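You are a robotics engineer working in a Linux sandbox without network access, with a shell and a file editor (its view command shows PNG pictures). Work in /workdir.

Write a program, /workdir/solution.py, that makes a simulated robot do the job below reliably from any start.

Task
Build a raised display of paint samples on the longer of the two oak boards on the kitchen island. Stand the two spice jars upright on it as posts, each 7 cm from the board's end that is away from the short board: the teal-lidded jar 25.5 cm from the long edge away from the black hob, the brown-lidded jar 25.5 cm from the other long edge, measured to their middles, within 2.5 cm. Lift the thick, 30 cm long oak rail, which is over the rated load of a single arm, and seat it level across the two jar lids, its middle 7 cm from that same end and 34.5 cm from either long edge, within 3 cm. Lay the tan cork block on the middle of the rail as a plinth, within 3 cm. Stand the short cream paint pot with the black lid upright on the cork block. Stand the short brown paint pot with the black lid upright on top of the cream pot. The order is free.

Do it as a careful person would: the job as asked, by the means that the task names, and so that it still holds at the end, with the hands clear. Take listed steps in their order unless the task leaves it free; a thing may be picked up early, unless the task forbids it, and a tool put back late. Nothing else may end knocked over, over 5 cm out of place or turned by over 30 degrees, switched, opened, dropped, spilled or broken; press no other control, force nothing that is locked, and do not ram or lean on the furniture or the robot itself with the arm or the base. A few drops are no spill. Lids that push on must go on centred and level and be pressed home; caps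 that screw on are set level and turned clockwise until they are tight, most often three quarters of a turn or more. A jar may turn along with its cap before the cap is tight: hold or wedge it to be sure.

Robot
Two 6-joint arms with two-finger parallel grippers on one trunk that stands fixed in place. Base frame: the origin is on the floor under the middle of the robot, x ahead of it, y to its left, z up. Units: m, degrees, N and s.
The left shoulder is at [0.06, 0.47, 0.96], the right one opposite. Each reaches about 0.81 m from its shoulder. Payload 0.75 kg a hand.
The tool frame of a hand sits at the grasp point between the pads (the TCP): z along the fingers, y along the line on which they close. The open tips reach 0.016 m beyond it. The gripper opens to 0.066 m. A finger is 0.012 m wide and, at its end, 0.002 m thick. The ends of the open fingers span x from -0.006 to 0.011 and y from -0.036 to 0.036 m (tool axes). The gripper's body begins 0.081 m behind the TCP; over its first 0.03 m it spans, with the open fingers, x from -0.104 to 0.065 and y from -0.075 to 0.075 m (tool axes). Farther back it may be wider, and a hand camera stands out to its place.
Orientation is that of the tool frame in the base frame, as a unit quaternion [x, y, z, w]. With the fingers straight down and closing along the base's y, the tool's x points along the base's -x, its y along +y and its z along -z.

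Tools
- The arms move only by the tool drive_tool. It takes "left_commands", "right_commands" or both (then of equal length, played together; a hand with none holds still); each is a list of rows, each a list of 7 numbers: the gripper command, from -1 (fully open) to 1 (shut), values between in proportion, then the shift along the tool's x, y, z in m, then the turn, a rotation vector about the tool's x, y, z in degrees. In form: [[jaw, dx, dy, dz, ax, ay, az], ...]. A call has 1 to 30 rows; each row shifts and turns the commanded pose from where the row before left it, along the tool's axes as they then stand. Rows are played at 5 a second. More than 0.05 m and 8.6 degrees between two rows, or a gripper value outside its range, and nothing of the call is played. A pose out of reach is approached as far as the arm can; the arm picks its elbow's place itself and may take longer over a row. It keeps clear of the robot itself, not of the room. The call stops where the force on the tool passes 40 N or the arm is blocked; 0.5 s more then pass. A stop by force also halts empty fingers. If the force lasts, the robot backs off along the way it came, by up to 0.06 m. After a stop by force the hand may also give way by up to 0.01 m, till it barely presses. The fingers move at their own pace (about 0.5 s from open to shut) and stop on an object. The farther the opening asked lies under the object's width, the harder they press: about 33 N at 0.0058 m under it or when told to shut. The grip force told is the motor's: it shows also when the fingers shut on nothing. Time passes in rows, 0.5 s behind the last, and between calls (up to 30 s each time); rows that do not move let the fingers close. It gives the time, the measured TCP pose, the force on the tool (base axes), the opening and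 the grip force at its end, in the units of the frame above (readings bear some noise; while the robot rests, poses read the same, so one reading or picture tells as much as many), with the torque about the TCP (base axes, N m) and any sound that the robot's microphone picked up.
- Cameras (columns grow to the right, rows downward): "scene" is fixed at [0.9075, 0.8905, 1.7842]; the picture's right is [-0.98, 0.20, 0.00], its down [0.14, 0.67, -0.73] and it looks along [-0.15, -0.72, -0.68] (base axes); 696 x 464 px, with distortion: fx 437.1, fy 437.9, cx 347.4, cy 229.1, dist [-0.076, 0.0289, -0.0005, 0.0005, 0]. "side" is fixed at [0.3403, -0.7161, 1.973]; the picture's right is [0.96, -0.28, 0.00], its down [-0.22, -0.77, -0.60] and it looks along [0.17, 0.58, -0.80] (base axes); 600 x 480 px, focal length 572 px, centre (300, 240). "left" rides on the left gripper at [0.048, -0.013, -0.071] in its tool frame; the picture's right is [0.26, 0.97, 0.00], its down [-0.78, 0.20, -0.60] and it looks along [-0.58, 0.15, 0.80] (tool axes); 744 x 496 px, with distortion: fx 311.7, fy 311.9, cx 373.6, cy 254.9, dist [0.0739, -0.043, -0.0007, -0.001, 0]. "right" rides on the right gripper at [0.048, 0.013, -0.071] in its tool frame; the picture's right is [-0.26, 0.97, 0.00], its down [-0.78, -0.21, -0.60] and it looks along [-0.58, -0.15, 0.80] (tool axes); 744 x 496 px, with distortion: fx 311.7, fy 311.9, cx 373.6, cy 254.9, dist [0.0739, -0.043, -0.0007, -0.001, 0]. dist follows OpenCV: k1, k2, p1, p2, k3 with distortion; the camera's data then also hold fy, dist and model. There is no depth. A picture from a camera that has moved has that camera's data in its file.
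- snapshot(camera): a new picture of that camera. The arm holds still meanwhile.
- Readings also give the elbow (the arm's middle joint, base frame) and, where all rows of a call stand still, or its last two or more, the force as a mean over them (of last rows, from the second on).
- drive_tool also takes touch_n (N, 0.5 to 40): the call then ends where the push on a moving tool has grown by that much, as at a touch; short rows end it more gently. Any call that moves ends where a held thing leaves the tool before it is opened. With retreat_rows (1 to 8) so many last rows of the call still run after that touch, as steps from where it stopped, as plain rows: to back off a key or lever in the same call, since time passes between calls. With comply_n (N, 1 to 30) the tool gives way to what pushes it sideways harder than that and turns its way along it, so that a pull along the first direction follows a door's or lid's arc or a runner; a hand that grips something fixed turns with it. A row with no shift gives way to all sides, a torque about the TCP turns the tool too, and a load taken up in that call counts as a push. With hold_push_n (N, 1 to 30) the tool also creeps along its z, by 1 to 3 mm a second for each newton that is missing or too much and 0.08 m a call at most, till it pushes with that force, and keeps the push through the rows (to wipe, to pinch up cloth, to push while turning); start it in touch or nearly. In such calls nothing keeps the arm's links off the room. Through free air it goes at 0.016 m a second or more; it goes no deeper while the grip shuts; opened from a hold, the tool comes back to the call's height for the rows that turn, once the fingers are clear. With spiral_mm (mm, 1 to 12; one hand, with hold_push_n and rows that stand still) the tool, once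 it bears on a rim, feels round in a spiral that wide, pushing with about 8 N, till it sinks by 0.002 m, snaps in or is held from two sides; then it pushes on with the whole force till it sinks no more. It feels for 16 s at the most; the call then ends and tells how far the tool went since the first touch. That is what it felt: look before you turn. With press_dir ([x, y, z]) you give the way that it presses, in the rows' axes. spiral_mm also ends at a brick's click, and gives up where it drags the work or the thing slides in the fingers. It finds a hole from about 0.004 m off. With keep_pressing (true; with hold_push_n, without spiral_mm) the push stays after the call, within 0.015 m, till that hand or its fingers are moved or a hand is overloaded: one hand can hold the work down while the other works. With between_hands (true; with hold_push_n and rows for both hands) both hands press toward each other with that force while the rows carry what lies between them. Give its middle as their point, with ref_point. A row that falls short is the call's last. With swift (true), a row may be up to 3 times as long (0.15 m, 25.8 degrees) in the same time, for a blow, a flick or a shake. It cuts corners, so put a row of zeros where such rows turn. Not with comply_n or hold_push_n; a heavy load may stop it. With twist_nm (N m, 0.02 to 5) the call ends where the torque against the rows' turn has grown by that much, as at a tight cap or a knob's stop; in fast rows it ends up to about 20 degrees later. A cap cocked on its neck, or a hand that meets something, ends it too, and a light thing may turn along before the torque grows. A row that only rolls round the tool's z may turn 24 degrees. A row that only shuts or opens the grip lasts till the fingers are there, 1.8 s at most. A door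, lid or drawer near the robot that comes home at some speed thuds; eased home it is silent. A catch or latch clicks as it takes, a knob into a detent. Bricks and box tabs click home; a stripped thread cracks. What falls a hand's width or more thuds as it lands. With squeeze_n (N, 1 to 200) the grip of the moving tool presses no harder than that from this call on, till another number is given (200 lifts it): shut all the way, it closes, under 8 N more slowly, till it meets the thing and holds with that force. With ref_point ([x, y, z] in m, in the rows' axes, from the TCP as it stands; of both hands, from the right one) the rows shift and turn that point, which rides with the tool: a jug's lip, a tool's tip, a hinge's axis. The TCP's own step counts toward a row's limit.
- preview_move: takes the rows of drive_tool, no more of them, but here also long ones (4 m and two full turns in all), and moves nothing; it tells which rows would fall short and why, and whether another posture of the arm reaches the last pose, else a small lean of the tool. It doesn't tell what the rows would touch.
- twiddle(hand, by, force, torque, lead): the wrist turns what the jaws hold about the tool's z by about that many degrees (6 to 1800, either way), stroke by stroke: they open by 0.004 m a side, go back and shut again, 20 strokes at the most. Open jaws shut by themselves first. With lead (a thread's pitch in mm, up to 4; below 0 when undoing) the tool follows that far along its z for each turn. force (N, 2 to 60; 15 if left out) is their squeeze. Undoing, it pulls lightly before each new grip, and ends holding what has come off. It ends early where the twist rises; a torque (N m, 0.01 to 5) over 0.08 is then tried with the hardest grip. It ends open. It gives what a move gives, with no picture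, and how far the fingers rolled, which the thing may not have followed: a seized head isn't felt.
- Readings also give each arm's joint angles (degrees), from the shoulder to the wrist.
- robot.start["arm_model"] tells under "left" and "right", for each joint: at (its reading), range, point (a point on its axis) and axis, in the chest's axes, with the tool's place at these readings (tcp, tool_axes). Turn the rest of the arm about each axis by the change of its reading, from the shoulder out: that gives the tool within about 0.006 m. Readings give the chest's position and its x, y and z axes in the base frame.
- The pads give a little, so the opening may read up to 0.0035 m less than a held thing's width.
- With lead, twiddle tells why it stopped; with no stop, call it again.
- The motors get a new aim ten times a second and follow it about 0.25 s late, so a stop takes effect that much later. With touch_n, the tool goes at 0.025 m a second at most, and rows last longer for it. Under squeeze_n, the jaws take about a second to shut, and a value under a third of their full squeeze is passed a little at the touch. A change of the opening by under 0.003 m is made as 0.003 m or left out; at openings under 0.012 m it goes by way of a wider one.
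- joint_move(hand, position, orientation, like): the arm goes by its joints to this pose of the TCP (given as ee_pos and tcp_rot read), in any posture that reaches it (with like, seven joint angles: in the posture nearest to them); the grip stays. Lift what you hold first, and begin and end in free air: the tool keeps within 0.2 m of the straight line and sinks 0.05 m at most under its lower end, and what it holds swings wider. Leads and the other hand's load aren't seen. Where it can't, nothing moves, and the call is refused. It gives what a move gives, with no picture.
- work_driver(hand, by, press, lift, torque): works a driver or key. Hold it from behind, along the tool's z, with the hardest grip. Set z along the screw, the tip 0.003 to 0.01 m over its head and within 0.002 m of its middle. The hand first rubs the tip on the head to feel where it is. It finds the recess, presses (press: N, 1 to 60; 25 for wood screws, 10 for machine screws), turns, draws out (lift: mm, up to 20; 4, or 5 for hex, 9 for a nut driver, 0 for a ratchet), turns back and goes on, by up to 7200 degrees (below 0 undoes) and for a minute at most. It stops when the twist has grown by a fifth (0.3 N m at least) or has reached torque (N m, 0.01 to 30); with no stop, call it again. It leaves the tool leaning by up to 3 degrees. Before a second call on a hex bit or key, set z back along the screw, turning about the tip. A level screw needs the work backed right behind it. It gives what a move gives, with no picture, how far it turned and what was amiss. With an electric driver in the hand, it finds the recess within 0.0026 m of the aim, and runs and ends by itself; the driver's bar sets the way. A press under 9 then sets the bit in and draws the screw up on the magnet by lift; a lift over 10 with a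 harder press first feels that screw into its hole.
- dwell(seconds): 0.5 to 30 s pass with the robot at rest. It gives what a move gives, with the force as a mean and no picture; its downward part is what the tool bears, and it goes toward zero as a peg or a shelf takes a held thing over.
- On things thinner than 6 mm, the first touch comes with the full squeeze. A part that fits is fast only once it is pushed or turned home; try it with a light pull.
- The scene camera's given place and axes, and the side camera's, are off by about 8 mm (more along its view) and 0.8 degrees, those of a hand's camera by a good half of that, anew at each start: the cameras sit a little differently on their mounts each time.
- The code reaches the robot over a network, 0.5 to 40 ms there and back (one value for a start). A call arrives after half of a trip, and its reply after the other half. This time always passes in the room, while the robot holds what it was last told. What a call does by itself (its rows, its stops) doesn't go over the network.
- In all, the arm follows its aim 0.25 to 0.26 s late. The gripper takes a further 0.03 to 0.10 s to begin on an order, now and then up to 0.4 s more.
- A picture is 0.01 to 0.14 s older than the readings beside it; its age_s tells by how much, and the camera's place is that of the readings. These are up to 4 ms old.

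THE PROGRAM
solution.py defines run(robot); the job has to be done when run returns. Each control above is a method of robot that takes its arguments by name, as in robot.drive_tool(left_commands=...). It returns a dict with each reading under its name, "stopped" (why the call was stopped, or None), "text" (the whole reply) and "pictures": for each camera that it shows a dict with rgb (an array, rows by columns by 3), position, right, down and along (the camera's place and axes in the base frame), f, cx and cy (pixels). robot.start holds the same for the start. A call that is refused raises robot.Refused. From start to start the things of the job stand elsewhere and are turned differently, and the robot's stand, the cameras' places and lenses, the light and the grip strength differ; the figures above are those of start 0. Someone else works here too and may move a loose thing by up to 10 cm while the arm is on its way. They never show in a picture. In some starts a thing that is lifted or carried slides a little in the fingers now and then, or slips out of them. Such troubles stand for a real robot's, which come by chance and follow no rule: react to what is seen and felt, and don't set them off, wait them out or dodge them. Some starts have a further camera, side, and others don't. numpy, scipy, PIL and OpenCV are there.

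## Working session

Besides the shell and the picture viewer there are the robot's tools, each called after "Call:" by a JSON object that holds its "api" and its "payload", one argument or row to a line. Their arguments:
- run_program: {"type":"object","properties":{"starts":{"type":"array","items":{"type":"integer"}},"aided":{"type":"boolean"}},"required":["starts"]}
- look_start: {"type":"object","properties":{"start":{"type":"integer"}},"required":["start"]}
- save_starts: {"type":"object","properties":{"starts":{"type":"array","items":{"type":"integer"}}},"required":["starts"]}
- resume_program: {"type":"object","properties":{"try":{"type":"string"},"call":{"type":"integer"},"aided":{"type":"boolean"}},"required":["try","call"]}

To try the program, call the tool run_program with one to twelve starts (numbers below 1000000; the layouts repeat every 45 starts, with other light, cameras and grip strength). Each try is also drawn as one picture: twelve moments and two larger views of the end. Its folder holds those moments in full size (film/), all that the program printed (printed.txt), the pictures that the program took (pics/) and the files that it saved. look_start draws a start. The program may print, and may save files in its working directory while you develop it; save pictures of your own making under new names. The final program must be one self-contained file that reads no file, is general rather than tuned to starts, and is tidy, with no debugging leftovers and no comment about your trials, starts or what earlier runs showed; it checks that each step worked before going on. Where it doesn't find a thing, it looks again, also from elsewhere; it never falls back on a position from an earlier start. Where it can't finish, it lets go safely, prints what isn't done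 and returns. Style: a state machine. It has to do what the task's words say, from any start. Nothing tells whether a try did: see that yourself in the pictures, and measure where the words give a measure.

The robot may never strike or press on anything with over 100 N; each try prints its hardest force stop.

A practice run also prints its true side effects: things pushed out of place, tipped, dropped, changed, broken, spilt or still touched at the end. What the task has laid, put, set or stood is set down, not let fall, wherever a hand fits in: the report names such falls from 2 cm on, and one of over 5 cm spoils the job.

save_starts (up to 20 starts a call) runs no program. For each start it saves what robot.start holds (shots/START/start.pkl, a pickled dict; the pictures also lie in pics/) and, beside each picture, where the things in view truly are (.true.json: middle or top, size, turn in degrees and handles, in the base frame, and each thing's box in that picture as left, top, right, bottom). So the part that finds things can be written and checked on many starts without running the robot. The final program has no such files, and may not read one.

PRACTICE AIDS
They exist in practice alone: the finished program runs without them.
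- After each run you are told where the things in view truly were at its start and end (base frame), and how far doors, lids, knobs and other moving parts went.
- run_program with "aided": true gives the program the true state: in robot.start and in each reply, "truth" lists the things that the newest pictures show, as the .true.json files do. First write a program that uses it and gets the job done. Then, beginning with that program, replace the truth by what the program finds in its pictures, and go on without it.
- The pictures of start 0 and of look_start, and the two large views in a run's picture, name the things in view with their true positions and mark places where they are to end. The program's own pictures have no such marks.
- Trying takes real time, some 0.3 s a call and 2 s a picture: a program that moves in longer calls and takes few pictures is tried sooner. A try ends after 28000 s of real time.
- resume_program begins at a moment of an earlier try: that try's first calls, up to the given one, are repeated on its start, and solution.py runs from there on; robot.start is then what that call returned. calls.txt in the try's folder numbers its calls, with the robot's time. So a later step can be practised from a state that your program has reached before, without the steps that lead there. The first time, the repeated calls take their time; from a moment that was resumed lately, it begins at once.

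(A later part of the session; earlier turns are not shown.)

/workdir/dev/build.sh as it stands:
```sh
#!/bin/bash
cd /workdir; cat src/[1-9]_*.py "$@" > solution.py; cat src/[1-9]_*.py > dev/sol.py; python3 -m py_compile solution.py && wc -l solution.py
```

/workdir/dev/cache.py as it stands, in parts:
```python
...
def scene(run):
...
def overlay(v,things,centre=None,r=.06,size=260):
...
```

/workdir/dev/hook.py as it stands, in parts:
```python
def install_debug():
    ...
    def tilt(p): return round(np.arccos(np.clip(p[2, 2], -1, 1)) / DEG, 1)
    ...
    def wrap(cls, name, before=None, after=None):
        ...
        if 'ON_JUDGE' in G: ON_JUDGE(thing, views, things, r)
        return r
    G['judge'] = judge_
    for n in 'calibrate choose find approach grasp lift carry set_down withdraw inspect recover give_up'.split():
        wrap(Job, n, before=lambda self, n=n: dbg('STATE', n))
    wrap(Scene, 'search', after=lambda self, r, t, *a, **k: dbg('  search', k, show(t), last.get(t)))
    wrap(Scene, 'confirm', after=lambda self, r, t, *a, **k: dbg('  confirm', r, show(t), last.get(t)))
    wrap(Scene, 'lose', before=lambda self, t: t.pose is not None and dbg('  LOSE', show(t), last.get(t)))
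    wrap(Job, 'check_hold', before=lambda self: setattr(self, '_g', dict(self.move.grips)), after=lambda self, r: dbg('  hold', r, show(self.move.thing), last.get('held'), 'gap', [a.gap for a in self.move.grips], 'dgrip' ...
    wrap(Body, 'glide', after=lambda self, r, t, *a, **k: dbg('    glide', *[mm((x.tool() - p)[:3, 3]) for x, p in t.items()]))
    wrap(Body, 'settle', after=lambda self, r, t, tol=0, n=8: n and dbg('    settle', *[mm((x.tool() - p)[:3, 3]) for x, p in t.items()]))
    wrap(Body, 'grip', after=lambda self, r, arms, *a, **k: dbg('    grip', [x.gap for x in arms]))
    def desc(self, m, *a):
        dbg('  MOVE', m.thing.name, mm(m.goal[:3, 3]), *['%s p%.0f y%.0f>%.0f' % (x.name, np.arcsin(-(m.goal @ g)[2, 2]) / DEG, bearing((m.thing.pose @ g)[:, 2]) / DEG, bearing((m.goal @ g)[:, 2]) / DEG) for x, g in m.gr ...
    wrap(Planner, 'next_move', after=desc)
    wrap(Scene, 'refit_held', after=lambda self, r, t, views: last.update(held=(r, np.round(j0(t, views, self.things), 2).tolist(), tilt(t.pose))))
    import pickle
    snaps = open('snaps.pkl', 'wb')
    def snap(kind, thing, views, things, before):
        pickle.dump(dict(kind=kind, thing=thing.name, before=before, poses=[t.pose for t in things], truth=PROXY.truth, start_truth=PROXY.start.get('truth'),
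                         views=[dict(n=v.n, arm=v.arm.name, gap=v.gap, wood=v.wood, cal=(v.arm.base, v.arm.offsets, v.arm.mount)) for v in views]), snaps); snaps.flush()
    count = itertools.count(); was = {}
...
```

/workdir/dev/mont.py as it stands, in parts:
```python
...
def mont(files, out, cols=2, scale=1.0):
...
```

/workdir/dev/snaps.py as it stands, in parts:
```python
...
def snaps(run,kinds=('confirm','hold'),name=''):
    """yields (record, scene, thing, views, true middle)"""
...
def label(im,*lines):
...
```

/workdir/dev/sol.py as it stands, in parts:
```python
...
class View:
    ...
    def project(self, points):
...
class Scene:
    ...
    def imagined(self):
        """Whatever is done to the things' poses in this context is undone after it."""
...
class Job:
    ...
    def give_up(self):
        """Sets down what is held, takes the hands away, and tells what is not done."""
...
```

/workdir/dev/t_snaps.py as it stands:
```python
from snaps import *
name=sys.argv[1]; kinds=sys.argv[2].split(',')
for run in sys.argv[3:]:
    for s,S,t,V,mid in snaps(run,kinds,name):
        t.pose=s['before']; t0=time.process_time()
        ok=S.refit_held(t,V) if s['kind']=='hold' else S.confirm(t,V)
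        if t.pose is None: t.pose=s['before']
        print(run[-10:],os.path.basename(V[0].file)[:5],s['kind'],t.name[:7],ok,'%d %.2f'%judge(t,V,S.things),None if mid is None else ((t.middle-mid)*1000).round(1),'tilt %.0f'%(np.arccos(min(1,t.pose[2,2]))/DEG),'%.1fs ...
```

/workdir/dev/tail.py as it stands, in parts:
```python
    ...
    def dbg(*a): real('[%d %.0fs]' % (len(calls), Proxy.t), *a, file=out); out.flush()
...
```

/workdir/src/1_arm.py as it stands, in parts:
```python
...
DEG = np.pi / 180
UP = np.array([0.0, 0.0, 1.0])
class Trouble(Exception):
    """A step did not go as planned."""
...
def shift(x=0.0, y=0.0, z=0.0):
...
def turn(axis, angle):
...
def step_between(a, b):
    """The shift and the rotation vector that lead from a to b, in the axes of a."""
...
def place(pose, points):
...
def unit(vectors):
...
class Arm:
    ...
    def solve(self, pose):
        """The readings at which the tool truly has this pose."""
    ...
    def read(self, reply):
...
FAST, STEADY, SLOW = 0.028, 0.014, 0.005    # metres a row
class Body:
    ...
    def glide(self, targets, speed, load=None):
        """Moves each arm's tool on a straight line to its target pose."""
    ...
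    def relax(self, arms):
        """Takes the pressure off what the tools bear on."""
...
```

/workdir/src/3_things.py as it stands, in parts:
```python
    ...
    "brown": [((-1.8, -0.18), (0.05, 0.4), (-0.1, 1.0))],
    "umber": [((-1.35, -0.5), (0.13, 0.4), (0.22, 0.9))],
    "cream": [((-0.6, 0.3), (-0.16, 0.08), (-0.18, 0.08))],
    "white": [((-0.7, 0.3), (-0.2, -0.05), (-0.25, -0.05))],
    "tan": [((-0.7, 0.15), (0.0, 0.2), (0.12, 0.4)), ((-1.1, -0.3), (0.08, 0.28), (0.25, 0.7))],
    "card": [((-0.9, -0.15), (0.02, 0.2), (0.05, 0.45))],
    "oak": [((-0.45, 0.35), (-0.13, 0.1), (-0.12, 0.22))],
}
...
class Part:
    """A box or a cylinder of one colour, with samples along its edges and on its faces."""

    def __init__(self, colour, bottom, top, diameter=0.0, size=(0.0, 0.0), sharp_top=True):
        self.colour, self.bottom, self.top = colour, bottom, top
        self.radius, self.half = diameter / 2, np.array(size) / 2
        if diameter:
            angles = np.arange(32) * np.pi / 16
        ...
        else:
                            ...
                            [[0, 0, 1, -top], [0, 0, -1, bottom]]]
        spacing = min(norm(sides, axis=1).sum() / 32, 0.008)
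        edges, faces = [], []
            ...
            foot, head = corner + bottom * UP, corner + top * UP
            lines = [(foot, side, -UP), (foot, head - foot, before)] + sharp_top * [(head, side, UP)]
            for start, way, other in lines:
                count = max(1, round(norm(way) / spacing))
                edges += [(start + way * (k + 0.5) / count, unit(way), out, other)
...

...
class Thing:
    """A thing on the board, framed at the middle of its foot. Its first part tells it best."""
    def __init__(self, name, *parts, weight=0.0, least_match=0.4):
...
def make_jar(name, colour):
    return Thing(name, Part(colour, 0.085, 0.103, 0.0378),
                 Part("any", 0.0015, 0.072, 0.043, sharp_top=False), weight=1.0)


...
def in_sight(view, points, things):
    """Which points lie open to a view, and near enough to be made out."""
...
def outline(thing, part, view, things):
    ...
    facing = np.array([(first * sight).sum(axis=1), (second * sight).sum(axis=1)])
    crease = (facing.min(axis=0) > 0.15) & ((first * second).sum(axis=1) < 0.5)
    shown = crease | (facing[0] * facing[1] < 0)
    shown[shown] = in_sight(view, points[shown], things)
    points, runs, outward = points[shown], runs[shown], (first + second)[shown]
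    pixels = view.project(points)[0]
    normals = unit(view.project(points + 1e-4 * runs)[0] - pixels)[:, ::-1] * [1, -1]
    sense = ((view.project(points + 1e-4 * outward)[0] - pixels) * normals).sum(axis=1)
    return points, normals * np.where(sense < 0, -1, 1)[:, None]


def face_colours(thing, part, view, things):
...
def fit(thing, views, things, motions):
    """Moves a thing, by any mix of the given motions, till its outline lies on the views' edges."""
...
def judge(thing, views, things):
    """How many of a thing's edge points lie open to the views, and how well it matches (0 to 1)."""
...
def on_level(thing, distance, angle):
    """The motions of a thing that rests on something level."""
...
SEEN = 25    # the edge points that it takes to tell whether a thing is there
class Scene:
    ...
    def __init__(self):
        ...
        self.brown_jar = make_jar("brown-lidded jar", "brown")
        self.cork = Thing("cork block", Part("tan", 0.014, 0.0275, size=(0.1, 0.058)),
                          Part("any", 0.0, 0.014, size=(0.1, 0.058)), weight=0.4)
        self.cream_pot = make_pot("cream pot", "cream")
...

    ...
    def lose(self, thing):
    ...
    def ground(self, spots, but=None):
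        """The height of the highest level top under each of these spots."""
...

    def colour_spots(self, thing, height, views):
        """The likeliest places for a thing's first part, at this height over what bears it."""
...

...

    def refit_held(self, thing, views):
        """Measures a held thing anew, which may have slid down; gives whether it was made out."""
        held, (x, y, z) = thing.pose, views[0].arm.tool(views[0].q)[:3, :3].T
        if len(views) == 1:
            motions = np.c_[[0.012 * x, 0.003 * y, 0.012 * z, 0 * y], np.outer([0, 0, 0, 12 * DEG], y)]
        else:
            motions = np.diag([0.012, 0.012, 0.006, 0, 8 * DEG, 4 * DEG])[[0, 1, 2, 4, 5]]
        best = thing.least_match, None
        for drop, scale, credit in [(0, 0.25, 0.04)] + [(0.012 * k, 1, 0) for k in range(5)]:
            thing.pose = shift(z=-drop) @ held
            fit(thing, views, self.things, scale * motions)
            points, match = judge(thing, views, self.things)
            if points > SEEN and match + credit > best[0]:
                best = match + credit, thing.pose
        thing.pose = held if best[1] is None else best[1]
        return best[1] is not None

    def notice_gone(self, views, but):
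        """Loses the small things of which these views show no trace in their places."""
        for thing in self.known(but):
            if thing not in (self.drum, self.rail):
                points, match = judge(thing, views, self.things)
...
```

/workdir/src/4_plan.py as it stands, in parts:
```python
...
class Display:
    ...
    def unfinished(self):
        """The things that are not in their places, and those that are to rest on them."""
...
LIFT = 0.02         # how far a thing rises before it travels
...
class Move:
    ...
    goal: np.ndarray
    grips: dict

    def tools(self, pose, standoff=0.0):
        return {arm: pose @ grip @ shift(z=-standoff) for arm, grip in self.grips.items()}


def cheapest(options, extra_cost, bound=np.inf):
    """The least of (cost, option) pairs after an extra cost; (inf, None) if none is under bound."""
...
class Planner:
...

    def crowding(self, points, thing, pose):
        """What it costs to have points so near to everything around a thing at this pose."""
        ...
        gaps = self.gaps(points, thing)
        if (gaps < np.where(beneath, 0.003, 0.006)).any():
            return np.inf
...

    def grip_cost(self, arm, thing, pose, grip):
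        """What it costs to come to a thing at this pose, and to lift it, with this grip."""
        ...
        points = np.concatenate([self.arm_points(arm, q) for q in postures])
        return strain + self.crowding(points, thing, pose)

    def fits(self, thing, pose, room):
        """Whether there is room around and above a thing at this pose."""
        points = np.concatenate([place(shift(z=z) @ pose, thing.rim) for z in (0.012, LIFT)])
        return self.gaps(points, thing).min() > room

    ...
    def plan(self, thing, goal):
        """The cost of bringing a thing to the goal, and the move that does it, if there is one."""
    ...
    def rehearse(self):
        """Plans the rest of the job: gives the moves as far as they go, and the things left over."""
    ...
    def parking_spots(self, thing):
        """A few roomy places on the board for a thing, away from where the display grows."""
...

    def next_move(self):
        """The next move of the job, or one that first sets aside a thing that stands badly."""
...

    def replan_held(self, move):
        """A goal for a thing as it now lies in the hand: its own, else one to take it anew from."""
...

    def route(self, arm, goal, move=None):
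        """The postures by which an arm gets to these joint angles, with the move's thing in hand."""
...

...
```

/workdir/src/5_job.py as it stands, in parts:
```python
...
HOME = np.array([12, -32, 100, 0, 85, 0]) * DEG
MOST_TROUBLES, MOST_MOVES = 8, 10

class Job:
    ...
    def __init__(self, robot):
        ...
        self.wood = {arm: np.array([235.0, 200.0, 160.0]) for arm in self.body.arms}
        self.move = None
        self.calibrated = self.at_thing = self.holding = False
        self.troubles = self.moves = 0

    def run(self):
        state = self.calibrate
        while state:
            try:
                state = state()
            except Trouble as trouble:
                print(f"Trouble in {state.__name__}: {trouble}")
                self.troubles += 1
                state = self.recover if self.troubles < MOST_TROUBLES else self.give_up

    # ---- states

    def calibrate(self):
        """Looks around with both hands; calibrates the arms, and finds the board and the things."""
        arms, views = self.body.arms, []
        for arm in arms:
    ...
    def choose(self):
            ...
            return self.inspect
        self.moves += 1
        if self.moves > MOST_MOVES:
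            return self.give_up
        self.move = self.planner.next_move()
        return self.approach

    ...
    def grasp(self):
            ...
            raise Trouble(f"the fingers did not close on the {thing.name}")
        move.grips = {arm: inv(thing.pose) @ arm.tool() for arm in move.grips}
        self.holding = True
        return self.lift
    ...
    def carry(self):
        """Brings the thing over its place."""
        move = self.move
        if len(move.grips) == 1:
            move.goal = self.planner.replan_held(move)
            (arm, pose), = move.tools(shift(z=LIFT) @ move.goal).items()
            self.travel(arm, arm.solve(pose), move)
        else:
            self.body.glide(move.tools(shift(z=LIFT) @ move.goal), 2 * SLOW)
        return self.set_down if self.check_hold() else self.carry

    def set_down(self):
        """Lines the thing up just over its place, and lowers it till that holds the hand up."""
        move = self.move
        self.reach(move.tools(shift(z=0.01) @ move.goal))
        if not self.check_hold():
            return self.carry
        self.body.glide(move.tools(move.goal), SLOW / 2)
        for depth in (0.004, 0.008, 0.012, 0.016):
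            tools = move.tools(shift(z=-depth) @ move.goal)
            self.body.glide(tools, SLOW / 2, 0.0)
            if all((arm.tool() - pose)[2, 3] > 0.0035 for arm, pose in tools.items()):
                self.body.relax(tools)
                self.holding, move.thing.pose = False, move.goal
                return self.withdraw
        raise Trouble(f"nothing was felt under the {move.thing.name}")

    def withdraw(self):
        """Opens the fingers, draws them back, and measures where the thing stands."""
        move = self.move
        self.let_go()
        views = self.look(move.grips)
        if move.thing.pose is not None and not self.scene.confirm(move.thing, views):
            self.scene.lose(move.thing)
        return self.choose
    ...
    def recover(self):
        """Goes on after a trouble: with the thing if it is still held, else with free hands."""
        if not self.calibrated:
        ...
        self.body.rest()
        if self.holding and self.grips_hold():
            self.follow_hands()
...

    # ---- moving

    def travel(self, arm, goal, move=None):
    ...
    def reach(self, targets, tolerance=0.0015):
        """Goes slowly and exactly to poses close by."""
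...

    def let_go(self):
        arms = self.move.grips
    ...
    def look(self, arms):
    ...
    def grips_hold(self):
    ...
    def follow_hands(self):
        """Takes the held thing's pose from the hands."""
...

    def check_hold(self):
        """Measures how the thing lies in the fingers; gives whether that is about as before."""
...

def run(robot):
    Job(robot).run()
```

```bash
cd /workdir; python3 - <<'E'
import re
p='src/3_things.py'; s=open(p).read()
s=s.replace('''    def __init__(self, colour, bottom, top, diameter=0.0, size=(0.0, 0.0), sharp_top=True):
        self.colour, self.bottom, self.top = colour, bottom, top
''','''    def __init__(self, colour, bottom, top, diameter=0.0, size=(0.0, 0.0), bevel=0.0, rims=(-1, 1)):
        self.colour, self.bottom, self.top, self.bevel = colour, bottom, top, bevel
''')
s=s.replace('''spacing = min(norm(sides, axis=1).sum() / 32, 0.008)''','''spacing = np.clip(norm(sides, axis=1).sum() / 80, 0.004, 0.008)''')
s=s.replace('''            lines = [(foot, side, -UP), (foot, head - foot, before)] + sharp_top * [(head, side, UP)]
            for start, way, other in lines:
''','''            lines = [(head if rim > 0 else foot, side, rim * UP) for rim in rims]
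            for start, way, other in lines + [(foot, head - foot, before)]:
''')
s=s.replace("0.043, sharp_top=False)","0.043, rims=[-1])")
s=s.replace('''    crease = (facing.min(axis=0) > 0.15) & ((first * second).sum(axis=1) < 0.5)
    shown = crease | (facing[0] * facing[1] < 0)
    shown[shown] = in_sight(view, points[shown], things)
    points, runs, outward = points[shown], runs[shown], (first + second)[shown]
    pixels = view.project(points)[0]
    normals = unit(view.project(points + 1e-4 * runs)[0] - pixels)[:, ::-1] * [1, -1]
    sense = ((view.project(points + 1e-4 * outward)[0] - pixels) * normals).sum(axis=1)
''','''    crease = (facing.min(axis=0) > 0.15) & ((first * second).sum(axis=1) < 0.5)
    shown = (crease & (part.bevel == 0)) | (facing[0] * facing[1] < 0)
    shown[shown] = in_sight(view, points[shown], things)
    runs, corner, outward = runs[shown], (first + second)[shown], unit(np.cross(runs, sight))[shown]
    outward *= np.where((outward * corner).sum(axis=1) < 0, -1, 1)[:, None]
    points = points[shown] + part.bevel * (outward - corner)
    pixels = view.project(points)[0]
    normals = unit(view.project(points + 1e-4 * runs)[0] - pixels)[:, ::-1] * [1, -1]
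    sense = ((view.project(points + 1e-4 * outward)[0] - pixels) * normals).sum(axis=1)
''')
s=s.replace('''Part("tan", 0.014, 0.0275, size=(0.1, 0.058)),
                          Part("any", 0.0, 0.014, size=(0.1, 0.058)), weight=0.4)''','''
                          Part("tan", 0.012, 0.028, size=(0.098, 0.056), bevel=0.005, rims=[1]),
                          Part("any", 0.0, 0.012, size=(0.1, 0.058)), weight=0.4)''').replace('Thing("cork block", \n','Thing("cork block",\n')
open(p,'w').write(s)
E
bash dev/build.sh dev/hook.py dev/tail.py; cd dev; cat > t_cork.py <<'E'
from snaps import *
D=[x for r in ('../runs/011_start2','../runs/011_start12') for x in snaps(r,('confirm','search'),'cork')]
ims=[]
for s,S,t,V,mid in D:
    if mid is None: continue
    tr=[x for x in s['truth'] if x['name'].startswith('cork')][0]
    t.pose=shift(*mid-.014*UP)@turn('z',tr['yaw']*DEG)
    for v in V[:3] if len(V)<5 else []:
        print(os.path.basename(v.file),tr['yaw'],judge(t,[v],S.things)); ims.append(label(overlay(v,[t],t.middle,.07,500),os.path.basename(v.file)))
mont([ims[i] for i in (0,1,3,4,5,9)],'../view/a.png',3,1)
E
python3 t_cork.py
```

```text
1603 solution.py
221_left.png -180.0 (105, np.float64(0.7035795522444758))
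227_left.png 180.0 (105, np.float64(0.6978780434684809))
230_left.png 180.0 (43, np.float64(0.7546099027490202))
252_left.png -177.0 (106, np.float64(0.8415509139952423))
255_left.png -177.0 (135, np.float64(0.8888245309304603))
260_left.png -177.0 (120, np.float64(0.8680878259853034))
265_left.png -177.0 (107, np.float64(0.7128686168253776))
268_left.png -177.0 (104, np.float64(0.6773668055044614))
272_left.png -177.0 (43, np.float64(0.5621739872982924))
295_left.png 95.0 (109, np.float64(0.6945430352637234))
194_left.png -180.0 (106, np.float64(0.7642927741041863))
206_left.png -180.0 (100, np.float64(0.8497616430285831))
212_left.png -180.0 (41, np.float64(0.8049466626594179))
```

View /workdir/view/a.png

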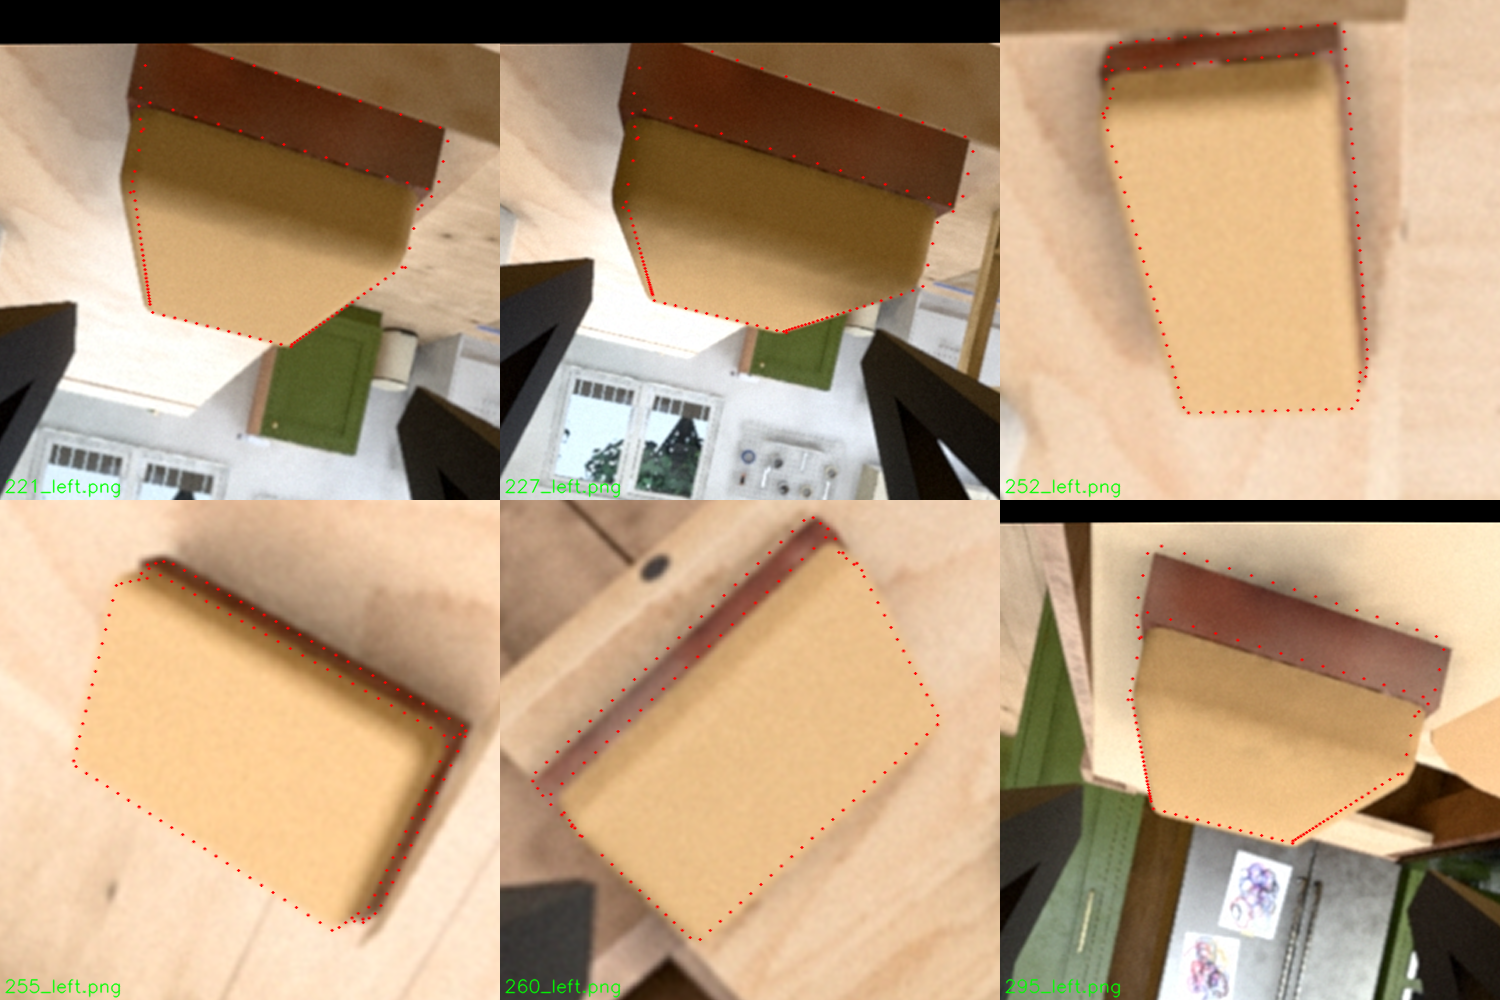

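```bash
cd /workdir
python3 - <<'E'
p='src/3_things.py'; s=open(p).read()
s=s.replace('size=(0.098, 0.056), bevel=0.005','size=(0.098, 0.056), bevel=0.004')
s=s.replace('''    "umber": [((-1.35, -0.5), (0.13, 0.4), (0.22, 0.9))],''','''    "umber": [((-1.35, -0.5), (0.13, 0.4), (0.22, 0.9)), ((-1.7, -1.3), (0.22, 0.45), (0.3, 0.9))],''')
s=s.replace('''    "tan": [((-0.7, 0.15), (0.0, 0.2), (0.12, 0.4)), ((-1.1, -0.3), (0.08, 0.28), (0.25, 0.7))],''','''    "tan": [((-0.7, 0.15), (0.0, 0.2), (0.12, 0.4)), ((-1.2, -0.3), (0.08, 0.28), (0.25, 0.8))],''')
s=s.replace('''    "oak": [((-0.45, 0.35), (-0.13, 0.1), (-0.12, 0.22))],''','''    "oak": [((-0.45, 0.35), (-0.13, 0.1), (-0.12, 0.22)), ((-0.9, -0.3), (0.0, 0.15), (0.05, 0.35))],''')
a=s.index('    def refit_held'); b=s.index('    def notice_gone')
s=s[:a]+'''    def refit_held(self, thing, views):
        """Measures a held thing anew where it shows elsewhere than it was: it may have slid down."""
        held, tool = thing.pose, views[0].arm.tool(views[0].q)
        x, y, z, pads = tool[:3].T
        if len(views) == 1:
            motions = np.block([[0.012 * x, 0 * y], [0.003 * y, 0 * y], [0.012 * z, 0 * y],
                                [0 * y, 12 * DEG * y]])
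            drops = np.arange(0, place(held, thing.rim)[:, 2].max() - pads[2] + 0.008, 0.012)
        else:
            motions, drops = on_level(thing, 0.012, 4 * DEG), [0.0]
        fit(thing, views, self.things, 0.25 * motions)
        best = max(judge(thing, views, self.things)[1] + 0.1, thing.least_match), held
        for drop in drops:
            thing.pose = shift(z=-drop) @ held
            fit(thing, views, self.things, motions)
            points, match = judge(thing, views, self.things)
            if points > SEEN and match > best[0]:
                best = match, thing.pose
        thing.pose = best[1]

'''+s[b:]
open(p,'w').write(s)
E
bash dev/build.sh dev/hook.py dev/tail.py; cd dev; python3 t_snaps.py "" hold ../runs/010_start12 ../runs/011_start12 ../runs/011_start2 | cut -c1-110; python3 t_snaps.py "cork" confirm ../runs/011_start12 ../runs/011_start2
```

```text
1606 solution.py
10_start12 088_l hold teal-li None 58 0.80 [ 2.2 -1.5 -0.7] tilt 0 0.2s
10_start12 091_l hold teal-li None 52 0.86 [ 1.4 -1.3 -0.3] tilt 2 0.2s
10_start12 097_l hold teal-li None 51 0.88 [ 1.2 -0.7  0.4] tilt 5 0.2s
10_start12 103_l hold teal-li None 47 0.88 [ 0.2 -0.3  0.7] tilt 9 0.2s
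10_start12 109_l hold teal-li None 33 0.78 [-0.1  0.8 -1.5] tilt 22 0.2s
10_start12 115_l hold teal-li None 39 0.73 [ 6.4 -9.7 -4.7] tilt 15 0.2s
10_start12 120_l hold teal-li None 41 0.71 [  9.  -11.8  -2.3] tilt 14 0.2s
10_start12 126_l hold teal-li None 44 0.73 [ 13.9 -18.3  -3.1] tilt 12 0.2s
10_start12 134_l hold teal-li None 67 0.55 [ 43.5 -46.4 -17.8] tilt 14 0.2s
11_start12 089_l hold teal-li None 59 0.81 [ 2.4 -1.2 -0.9] tilt 0 0.3s
11_start12 092_l hold teal-li None 55 0.81 [ 2.3 -0.  -5.1] tilt 11 0.2s
11_start12 096_l hold teal-li None 55 0.80 [ 3.  -1.2 -5.3] tilt 0 0.1s
11_start12 099_l hold teal-li None 50 0.85 [ 0.6 -0.2 -5. ] tilt 0 0.1s
11_start12 129_r hold brown-l None 40 0.76 [2.  2.1 0.5] tilt 0 0.2s
11_start12 132_r hold brown-l None 40 0.78 [2.  1.2 0.4] tilt 0 0.2s
11_start12 136_r hold brown-l None 37 0.84 [0.7 2.9 1.9] tilt 0 0.2s
11_start12 167_l hold rail None 57 0.90 [ 0.4 -1.3  1.7] tilt 1 0.1s
11_start12 172_l hold rail None 58 0.79 [-0.1 -0.5  1.6] tilt 0 0.1s
11_start12 177_l hold rail None 56 0.75 [-0.5 -1.6  1.5] tilt 0 0.1s
11_start12 220_l hold cork bl None 41 0.54 [-3.4 -2.4 -0.5] tilt 0 0.1s
11_start12 226_l hold cork bl None 44 0.43 [-1.1  1.9 -1.1] tilt 0 0.1s
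11_start12 232_l hold cork bl None 32 0.89 [-1.4  1.7 -6.8] tilt 8 0.2s
11_start12 237_l hold cork bl None 29 0.90 [-2.2  1.8 -5.1] tilt 7 0.2s
11_start12 242_l hold cork bl None 31 0.88 [-2.7  1.3 -5.2] tilt 7 0.2s
11_start12 248_l hold cork bl None 38 0.88 [-2.3  0.9 -3.8] tilt 5 0.2s
11_start12 253_l hold cork bl None 31 0.89 [-2.1  1.4 -5.7] tilt 8 0.2s
11_start12 258_l hold cork bl None 29 0.88 [-2.5  1.6 -5.2] tilt 7 0.1s
11_start12 262_l hold cork bl None 42 0.58 [-3.1  3.3  0.6] tilt 0 0.1s
11_start12 267_l hold cork bl None 38 0.89 [-1.3  1.  -3.6] tilt 7 0.2s
011_start2 092_l hold teal-li None 61 0.81 [ 2.4 -2.4 -0.6] tilt 0 0.2s
011_start2 096_l hold teal-li None 60 0.85 [ 1.1 -1.9  0.7] tilt 0 0.2s
011_start2 099_l hold teal-li None 61 0.82 [ 0.6 -0.2  0. ] tilt 0 0.2s
011_start2 126_r hold brown-l None 59 0.72 [ 1.4 -2.5  0.1] tilt 0 0.2s
011_start2 130_r hold brown-l None 61 0.85 [ 2.8 -1.1  1. ] tilt 0 0.2s
011_start2 134_r hold brown-l None 71 0.87 [5.1 0.7 2.2] tilt 0 0.3s
011_start2 172_l hold rail None 44 0.72 [-0.6  0.9  0.1] tilt 1 0.0s
011_start2 177_l hold rail None 45 0.63 [-0.5 -3.1  0.3] tilt 0 0.0s
011_start2 182_l hold rail None 43 0.65 [ 1.  -4.4 -0.1] tilt 0 0.0s
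011_start2 186_l hold rail None 89 0.63 [ -1.3 -16.2  -9.6] tilt 0 0.1s
011_start2 192_l hold rail None 89 0.62 [  0.1 -12.4  -6.7] tilt 0 0.1s
011_start2 196_l hold rail None 88 0.61 [ -3.2 -18.6 -10.2] tilt 1 0.1s
011_start2 201_l hold rail None 92 0.63 [ -2.1 -14.6  -9.1] tilt 0 0.1s
011_start2 239_l hold cork bl None 43 0.41 [-4.4 -1.5 -1.4] tilt 1 0.1s
011_start2 279_l hold cork bl None 93 0.78 [  1.    0.7 -16.6] tilt 19 0.2s
011_start2 285_l hold cork bl None 45 0.41 [-1.2 -1.6  2.8] tilt 0 0.1s
011_start2 288_l hold cork bl None 42 0.59 [-2.   1.   2.7] tilt 1 0.1s
011_start2 312_l hold cream p None 52 0.78 [ 2.8 -4.3 -0.5] tilt 5 0.2s
011_start2 319_l hold cream p None 51 0.85 [ 4.1 -4.2 -2. ] tilt 0 0.1s
011_start2 323_l hold cream p None 53 0.82 [ 3.2 -2.1 -0.6] tilt 0 0.1s
011_start2 349_r hold brown p None 46 0.72 [ 0.1 -1.7  0.1] tilt 0 0.1s
011_start2 354_r hold brown p None 49 0.75 [ 1.4 -1.6 -0.5] tilt 0 0.2s
011_start2 358_r hold brown p None 46 0.75 [ 0.5 -1.3 -0.2] tilt 0 0.2s
011_start2 363_r hold brown p None 45 0.13 [ -1.2  -0.4 -58.3] tilt 0 0.0s
011_start2 369_r hold brown p None 45 0.08 [ -1.1   0.5 -57.8] tilt 1 0.0s
011_start2 374_r hold brown p None 45 0.08 [ -0.6  -0.1 -58. ] tilt 1 0.0s
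011_start2 379_r hold brown p None 45 0.07 [ -1.2   0.4 -57.7] tilt 1 0.0s
11_start12 194_l confirm cork bl True 108 0.82 [ 2.3 -1.7 -0. ] tilt 0 0.0s
11_start12 206_l confirm cork bl True 101 0.74 [ 1.8  1.  -0. ] tilt 0 0.0s
11_start12 212_l confirm cork bl True 41 0.78 [-0.1  0.9 -0. ] tilt 0 0.0s
011_start2 221_l confirm cork bl True 105 0.91 [ 0.1 -2.2 -0. ] tilt 0 0.0s
011_start2 227_l confirm cork bl True 107 0.71 [ 2.1  0.  -0. ] tilt 0 0.0s
011_start2 230_l confirm cork bl True 44 0.80 [ 1.2  0.4 -0. ] tilt 0 0.0s
011_start2 265_l confirm cork bl True 105 0.88 [ 0.3 -1.4 -0. ] tilt 0 0.0s
011_start2 268_l confirm cork bl True 105 0.85 [ 0.6 -1.5 -0. ] tilt 0 0.0s
011_start2 272_l confirm cork bl True 44 0.79 [ 0.8 -1.3 -0. ] tilt 0 0.0s
011_start2 295_l confirm cork bl True 110 0.82 [ 0.6 -2.2  0. ] tilt 0 0.0s
```

```bash
cd /workdir; python3 - <<'E'
p='src/3_things.py'; s=open(p).read()
a=s.index('    def refit_held'); b=s.index('    def notice_gone')
s=s[:a]+'''    def refit_held(self, thing, views):
        """Gives whether a held thing has slid or swung in the fingers; if so, measures it anew."""
        held, (x, y, z, pads) = thing.pose, views[0].arm.tool(views[0].q)[:3].T
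        if len(views) == 1:
            ways = [np.c_[[0.012 * x, 0.003 * y, 0.012 * z], np.zeros((3, 3))]]
            ways += thing.is_round * [np.r_[ways[0], [[0, 0, 0, *(20 * DEG * y)]]]]
            drops = np.arange(0, place(held, thing.rim)[:, 2].max() - pads[2] + 0.008, 0.012)
        else:
            ways, drops = [on_level(thing, 0.015, 4 * DEG)], [0.0]
        fit(thing, views, self.things, 0.25 * ways[-1])
        best = max(judge(thing, views, self.things)[1] + 0.1, thing.least_match), held
        for drop, (handicap, motions) in itertools.product(drops, zip((0.0, 0.06), ways)):
            thing.pose = shift(z=-drop) @ held
            fit(thing, views, self.things, motions)
            points, match = judge(thing, views, self.things)
            if points > SEEN and match - handicap > best[0] and self.clearance(thing) > -0.005:
                best = match - handicap, thing.pose
        change = step_between(held, best[1])
        slid = norm(change[:3]) > 0.004 or norm(change[3:]) > 6 * DEG
        thing.pose = best[1] if slid else held
        return slid

'''+s[b:]
s=s.replace('''    def colour_spots(self''','''    def clearance(self, thing):
        """How far a thing is above what is under it."""
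        rim = place(thing.pose, thing.rim)
        return (rim[:, 2] - self.ground(rim, thing)).min()

    def colour_spots(self''')
open(p,'w').write(s)

p='src/4_plan.py'; s=open(p).read()
s=s.replace('''    grips: dict

''','''    grips: dict
    setbacks: int = 0

''')
a=s.index('    def replan_held'); b=s.index('    def route')
s=s[:a]+'''    def replan_held(self, move, spots):
        """The goal at the first of these spots that a thing can get, as it now lies in the hand."""
        if len(move.grips) == 2:
            return spots[0]
        (arm, grip), = move.grips.items()
        for spot in spots + self.parking_spots(move.thing):
            turns = [(abs(yaw) / 45, spot @ turn("z", yaw * DEG)) for yaw in range(-180, 180, 15)]
            goal = cheapest(turns, lambda pose: self.grip_cost(arm, move.thing, pose, grip, 0.0))[1]
            if goal is not None and goal[2, 2] > 0.9 and self.fits(move.thing, goal, 0.002):
                return goal
        raise Trouble(f"no way was found to set the {move.thing.name} down")

'''+s[b:]
s=s.replace('''    def crowding(self, points, thing, pose):''','''    def crowding(self, points, thing, pose, least):''')
s=s.replace('''np.where(beneath, 0.003, 0.006)).any()''','''least + 0.003 * ~beneath).any()''')
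s=s.replace('''    def grip_cost(self, arm, thing, pose, grip):''','''    def grip_cost(self, arm, thing, pose, grip, least_gap=0.003):''')
s=s.replace('''self.crowding(points, thing, pose)''','''self.crowding(points, thing, pose, least_gap)''')
s=s.replace('''for z in (0.012, LIFT)])''','''
                                 for z in (0.012, 0.04, 0.08)])''').replace('thing.rim) \n','thing.rim)\n')
open(p,'w').write(s)

p='src/5_job.py'; s=open(p).read()
s=s.replace("MOST_TROUBLES, MOST_MOVES = 8, 10","MOST_TROUBLES, MOST_STEPS = 10, 120")
s=s.replace('''        self.move = None
        self.calibrated = self.at_thing = self.holding = False
        self.troubles = self.moves = 0
''','''        self.move = self.taken_from = None
        self.calibrated = self.at_thing = self.holding = False
        self.troubles = 0
''')
a=s.index('    def run(self):'); b=s.index('    # ---- states')
s=s[:a]+'''    def run(self):
        state = self.calibrate
        for _ in range(MOST_STEPS):
            try:
                state = state()
            except Trouble as trouble:
                print(f"Trouble in {state.__name__}: {trouble}")
                self.troubles += 1
                state = self.recover
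            if state is None or self.troubles >= MOST_TROUBLES:
                break
        if state is not None:
            self.give_up()

'''+s[b:]
s=s.replace('''        self.moves += 1
        if self.moves > MOST_MOVES:
            return self.give_up
''','')
a=s.index('        move.grips = {arm: inv(thing.pose) @ arm.tool() for arm in move.grips}\n        self.holding = True'); b=s.index('    def withdraw')
s=s[:a]+'''        fit(thing, self.look(move.grips), self.scene.things, on_level(thing, 0.004, 4 * DEG))
        move.grips = {arm: inv(thing.pose) @ arm.tool() for arm in move.grips}
        self.holding, self.taken_from = True, thing.pose
        return self.lift

    def lift(self):
        """Takes the thing's weight, and raises it till it is clear of what is under it."""
        move, pose = self.move, self.move.thing.pose
        rise = LIFT - self.scene.clearance(move.thing)
        if rise < LIFT / 2:
            return self.carry
        self.body.glide(move.tools(shift(z=0.003) @ pose), SLOW, move.thing.weight / len(move.grips))
        self.body.glide(move.tools(shift(z=rise) @ pose), SLOW)
        self.has_slid()
        return self.lift

    def carry(self):
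        """Brings the thing over its place."""
        move = self.move
        tools = move.tools(shift(z=LIFT) @ move.goal)
        if len(tools) == 1:
            (arm, pose), = tools.items()
            self.travel(arm, arm.solve(pose), move)
        else:
            self.body.glide(tools, 2 * SLOW)
        return self.lift if self.has_slid() else self.set_down

    def set_down(self):
        """Lines the thing up just over its place, and lowers it onto that."""
        self.reach(self.move.tools(shift(z=0.01) @ self.move.goal))
        if self.has_slid():
            return self.lift
        self.lower(self.move.goal)
        return self.withdraw

'''+s[b:]
a=s.index('        if self.holding and self.grips_hold():'); b=s.index('    # ---- moving')
s=s[:a]+'''        move = self.move
        if self.holding:
            self.follow_hands()
            if self.grips_hold():
                move.setbacks += 1
                if move.setbacks > 1 or self.scene.missing():
                    move.goal = self.planner.replan_held(move, [self.taken_from])
                return self.lift
            self.scene.lose(move.thing)
            self.holding = False
        return self.withdraw if self.at_thing else self.choose

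    def give_up(self):
        """Sets down what is held, takes the hands away, and tells what is not done."""
        try:
            if self.holding:
                self.follow_hands()
                thing = self.move.thing
                self.lower(shift(z=-self.scene.clearance(thing)) @ thing.pose)
        except Trouble as trouble:
            print(f"Trouble in setting down: {trouble}")
        try:
            if self.at_thing:
                self.let_go()
            for arm in self.body.arms:
                self.travel(arm, HOME)
        except Trouble as trouble:
            print(f"The hands could not be cleared: {trouble}")
        left = [f"placing the {thing.name}" for thing in self.display.unfinished()]
        print("Not done:", ", ".join(left) or "the last check")

'''+s[b:]
s=s.replace('''        """Goes on after a trouble: with the thing if it is still held, else with free hands."""''','''        """Goes on after a trouble. What is still held is tried once more, and then put back."""''')
s=s.replace('''    def let_go(self):''','''    def lower(self, goal):
        """Lowers the held thing to this pose, and on till something holds the hands up."""
        move = self.move
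        self.body.glide(move.tools(goal), SLOW / 2)
        for depth in (0.004, 0.008, 0.012, 0.016):
            tools = move.tools(shift(z=-depth) @ goal)
            self.body.glide(tools, SLOW / 2, 0.0)
            if all((arm.tool() - pose)[2, 3] > 0.0035 for arm, pose in tools.items()):
                self.body.relax(tools)
                self.holding, move.thing.pose = False, goal
                return
        raise Trouble(f"nothing was felt under the {move.thing.name}")

    def let_go(self):''')
a=s.index('    def check_hold'); b=s.index('\ndef run(robot)')
s=s[:a]+'''    def has_slid(self):
        """Checks the hold. If the thing has slid in the fingers, the move is fitted to that."""
        move, thing, missing = self.move, self.move.thing, self.scene.missing()
        views = self.look(move.grips)
        if not self.grips_hold():
            raise Trouble(f"the {thing.name} has slipped out")
        slid = self.scene.refit_held(thing, views)
        if slid:
            move.grips = {arm: inv(thing.pose) @ arm.tool() for arm in move.grips}
            move.goal = self.planner.replan_held(move, [move.goal])
        if self.scene.missing() != missing:
            raise Trouble("something has left its place")
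        return slid

'''+s[b:]
open(p,'w').write(s)

p='dev/hook.py'; s=open(p).read()
s=s.replace("wrap(Job, 'check_hold'","wrap(Job, 'has_slid'").replace("dbg('  hold', r,","dbg('  hold', 'SLID' if r else 'ok',").replace("(r, np.round(j0(t, views, self.things), 2).tolist(), tilt(t.pose))","np.round(j0(t, views, self.things), 2).tolist()")
open(p,'w').write(s)
E
bash dev/build.sh dev/hook.py dev/tail.py; cd dev; (python3 t_plan.py 0 3 8 10 13 > /tmp/a.txt & python3 t_plan.py 31 34 40 44 2 > /tmp/b.txt; wait; cat /tmp/a.txt /tmp/b.txt | cut -c1-420)
```

```text
1631 solution.py
0 [0.34 0.04] [0.11 0.16] 13s crea PARK 3.8 l p30 h38 y40>-116 24| teal 0.0 l p60 h56 y-34>-44 31| brow 0.1 r p60 h56 y57>50 11| rail 2.6 l p5 h20 y-95>-95 r p10 h20 y85>85 13| cork 0.8 l p35 h23 y0>-90 33| crea 0.2 l p40 h30 y-56>-51 24| brow 0.2 r p35 h30 y61>55 13|
3 [0.4  0.09] [0.18 0.14] 12s teal 0.0 l p60 h56 y-24>-36 11| brow 0.1 r p60 h56 y58>49 11| rail 2.7 l p5 h20 y-85>-85 r p10 h20 y75>75 12| cork 1.3 l p30 h24 y0>-90 33| crea 1.0 l p35 h30 y-100>-44 23| brow 0.7 r p20 h38 y48>54 13|
8 [0.34 0.04] [0.1  0.14] 11s crea PARK 2.1 l p40 h37 y38>-86 24| teal 0.0 l p60 h56 y-34>-44 31| brow 0.1 r p60 h56 y57>50 11| rail 2.6 l p5 h20 y-95>-95 r p10 h20 y85>85 13| cork 0.8 l p35 h23 y-0>-90 33| crea 0.2 l p40 h30 y-56>-51 24| brow 0.2 r p35 h30 y1>55 13|
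10 [0.34 0.04] [0.15 0.15] 8s teal 0.0 l p60 h56 y-34>-44 11| brow 0.1 r p60 h56 y57>50 11| rail 2.4 l p5 h20 y-85>-85 r p10 h20 y85>85 13| cork 0.8 l p35 h23 y-0>-90 33| crea 0.6 l p35 h30 y-93>-51 25| brow 0.2 r p35 h30 y1>55 13|
13 [0.34 0.09] [0.12 0.17] 8s teal 0.0 l p60 h56 y-27>-40 12| brow 0.1 r p60 h56 y62>53 11| rail 2.4 l p5 h20 y-85>-85 r p10 h20 y85>85 12| cork 1.1 l p35 h23 y0>-90 33| crea 0.4 l p35 h30 y-73>-47 25| brow 0.2 r p25 h31 y22>58 13|
31 [0.4  0.09] [0.14 0.13] 13s teal 0.0 l p60 h56 y-24>-36 11| brow 0.1 r p60 h56 y58>49 11| rail 2.7 l p5 h20 y-85>-85 r p10 h20 y75>75 12| cork 1.3 l p30 h24 y0>-90 33| crea 1.4 l p30 h31 y-102>-59 24| brow 0.7 r p20 h38 y48>54 13|
34 [0.34 0.04] [0.13 0.14] 9s teal 0.1 l p60 h56 y-34>-44 12| brow 0.1 r p60 h56 y57>50 11| rail 2.4 l p5 h20 y-85>-85 r p10 h20 y85>85 13| cork 0.8 l p35 h23 y-0>-90 33| crea 1.1 l p30 h31 y-110>-66 24| brow 0.2 r p35 h30 y1>55 13|
40 [0.34 0.14] [0.16 0.15] 10s teal 0.0 l p60 h56 y-20>-35 11| brow 0.1 r p60 h56 y65>56 11| rail 2.6 l p5 h20 y-85>-85 r p10 h20 y85>85 12| cork 1.4 l p60 h23 y-0>-90 22| crea 0.8 l p35 h30 y-98>-43 24| brow 1.3 r p20 h31 y57>60 13|
44 [ 0.34 -0.01] [0.17 0.16] 8s teal 0.0 l p60 h56 y-39>-48 11| brow 0.1 r p60 h56 y22>46 21| rail 2.4 l p5 h20 y-85>-85 r p10 h20 y85>85 13| cork 0.9 l p35 h23 y-0>-90 33| crea 0.5 l p40 h30 y-96>-54 24| brow 0.1 r p40 h30 y-5>53 13|
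2 [0.4  0.04] [0.13 0.19] 9s teal 0.0 l p60 h56 y-30>-40 11| brow 0.0 r p50 h57 y23>46 21| rail 2.6 l p5 h20 y-85>-85 r p10 h20 y75>75 13| cork 0.9 l p35 h23 y0>-90 33| crea 0.2 l p35 h30 y-57>-47 23| brow 0.2 r p25 h31 y13>52 13|
```

```bash
cd /workdir; python3 - <<'E'
p='src/4_plan.py'; s=open(p).read()
a=s.index('    def next_move'); b=s.index('    def replan_held')
s=s[:a]+'''    def plan_aside(self, left):
        """The cost and the move that set a thing aside so that fewer things are left over."""
        loose = [thing for thing in self.display.unfinished() if thing is not self.scene.rail]
        for thing in sorted(loose, key=lambda thing: thing is not left[0]):
            for spot in self.parking_spots(thing):
                cost, aside = self.plan(thing, spot)
                if aside:
                    with self.scene.imagined():
                        thing.pose = aside.goal
                        if len(self.rehearse()[1]) < len(left):
                            return cost, aside
        return np.inf, None

    def next_move(self):
        """The next move of the job, or one that sets a thing aside while that is easiest."""
        moves, left = self.rehearse()
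        cost, aside = self.plan_aside(left) if left else (np.inf, None)
        if aside and moves:
            with self.scene.imagined():
                moves[0].thing.pose = moves[0].goal
                return aside if cost < self.plan_aside(left)[0] else moves[0]
        if not (aside or moves):
            raise Trouble(f"no way was found to move the {left[0].name}")
        return aside or moves[0]

'''+s[b:]
open(p,'w').write(s)
E
bash dev/build.sh dev/hook.py dev/tail.py; cd dev; (python3 t_plan.py 0  > /tmp/a.txt & python3 t_plan.py 8 > /tmp/b.txt; wait; cat /tmp/a.txt /tmp/b.txt | cut -c1-220)
cat > brief.sh <<'E'
#!/bin/bash
# brief.sh RUNDIR... : only the unusual events
for r in "$@"; do echo "== $r"; grep -E "PRINT|SLID|LOSE|lost|STATE (find|give_up)|Error|File" $r/log.txt | cut -c1-${W:-190} | head -${N:-14}; done
E
chmod +x brief.sh
```

```text
1639 solution.py
0 [0.34 0.04] [0.11 0.16] 13s teal 0.2 l p60 h56 y-34>-29 12| brow 0.1 r p60 h56 y57>50 11| crea PARK 0.5 l p50 h37 y-65>-11 12| rail 2.6 l p5 h20 y-95>-95 r p10 h20 y85>85 31| cork 0.8 l p35 h23 y0>-90 33| crea 0.2 l p4
8 [0.34 0.04] [0.1  0.14] 12s crea PARK 2.1 l p40 h37 y38>-86 24| teal 0.0 l p60 h56 y-34>-44 31| brow 0.1 r p60 h56 y57>50 11| rail 2.6 l p5 h20 y-95>-95 r p10 h20 y85>85 13| cork 0.8 l p35 h23 y-0>-90 33| crea 0.2 l p4
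```

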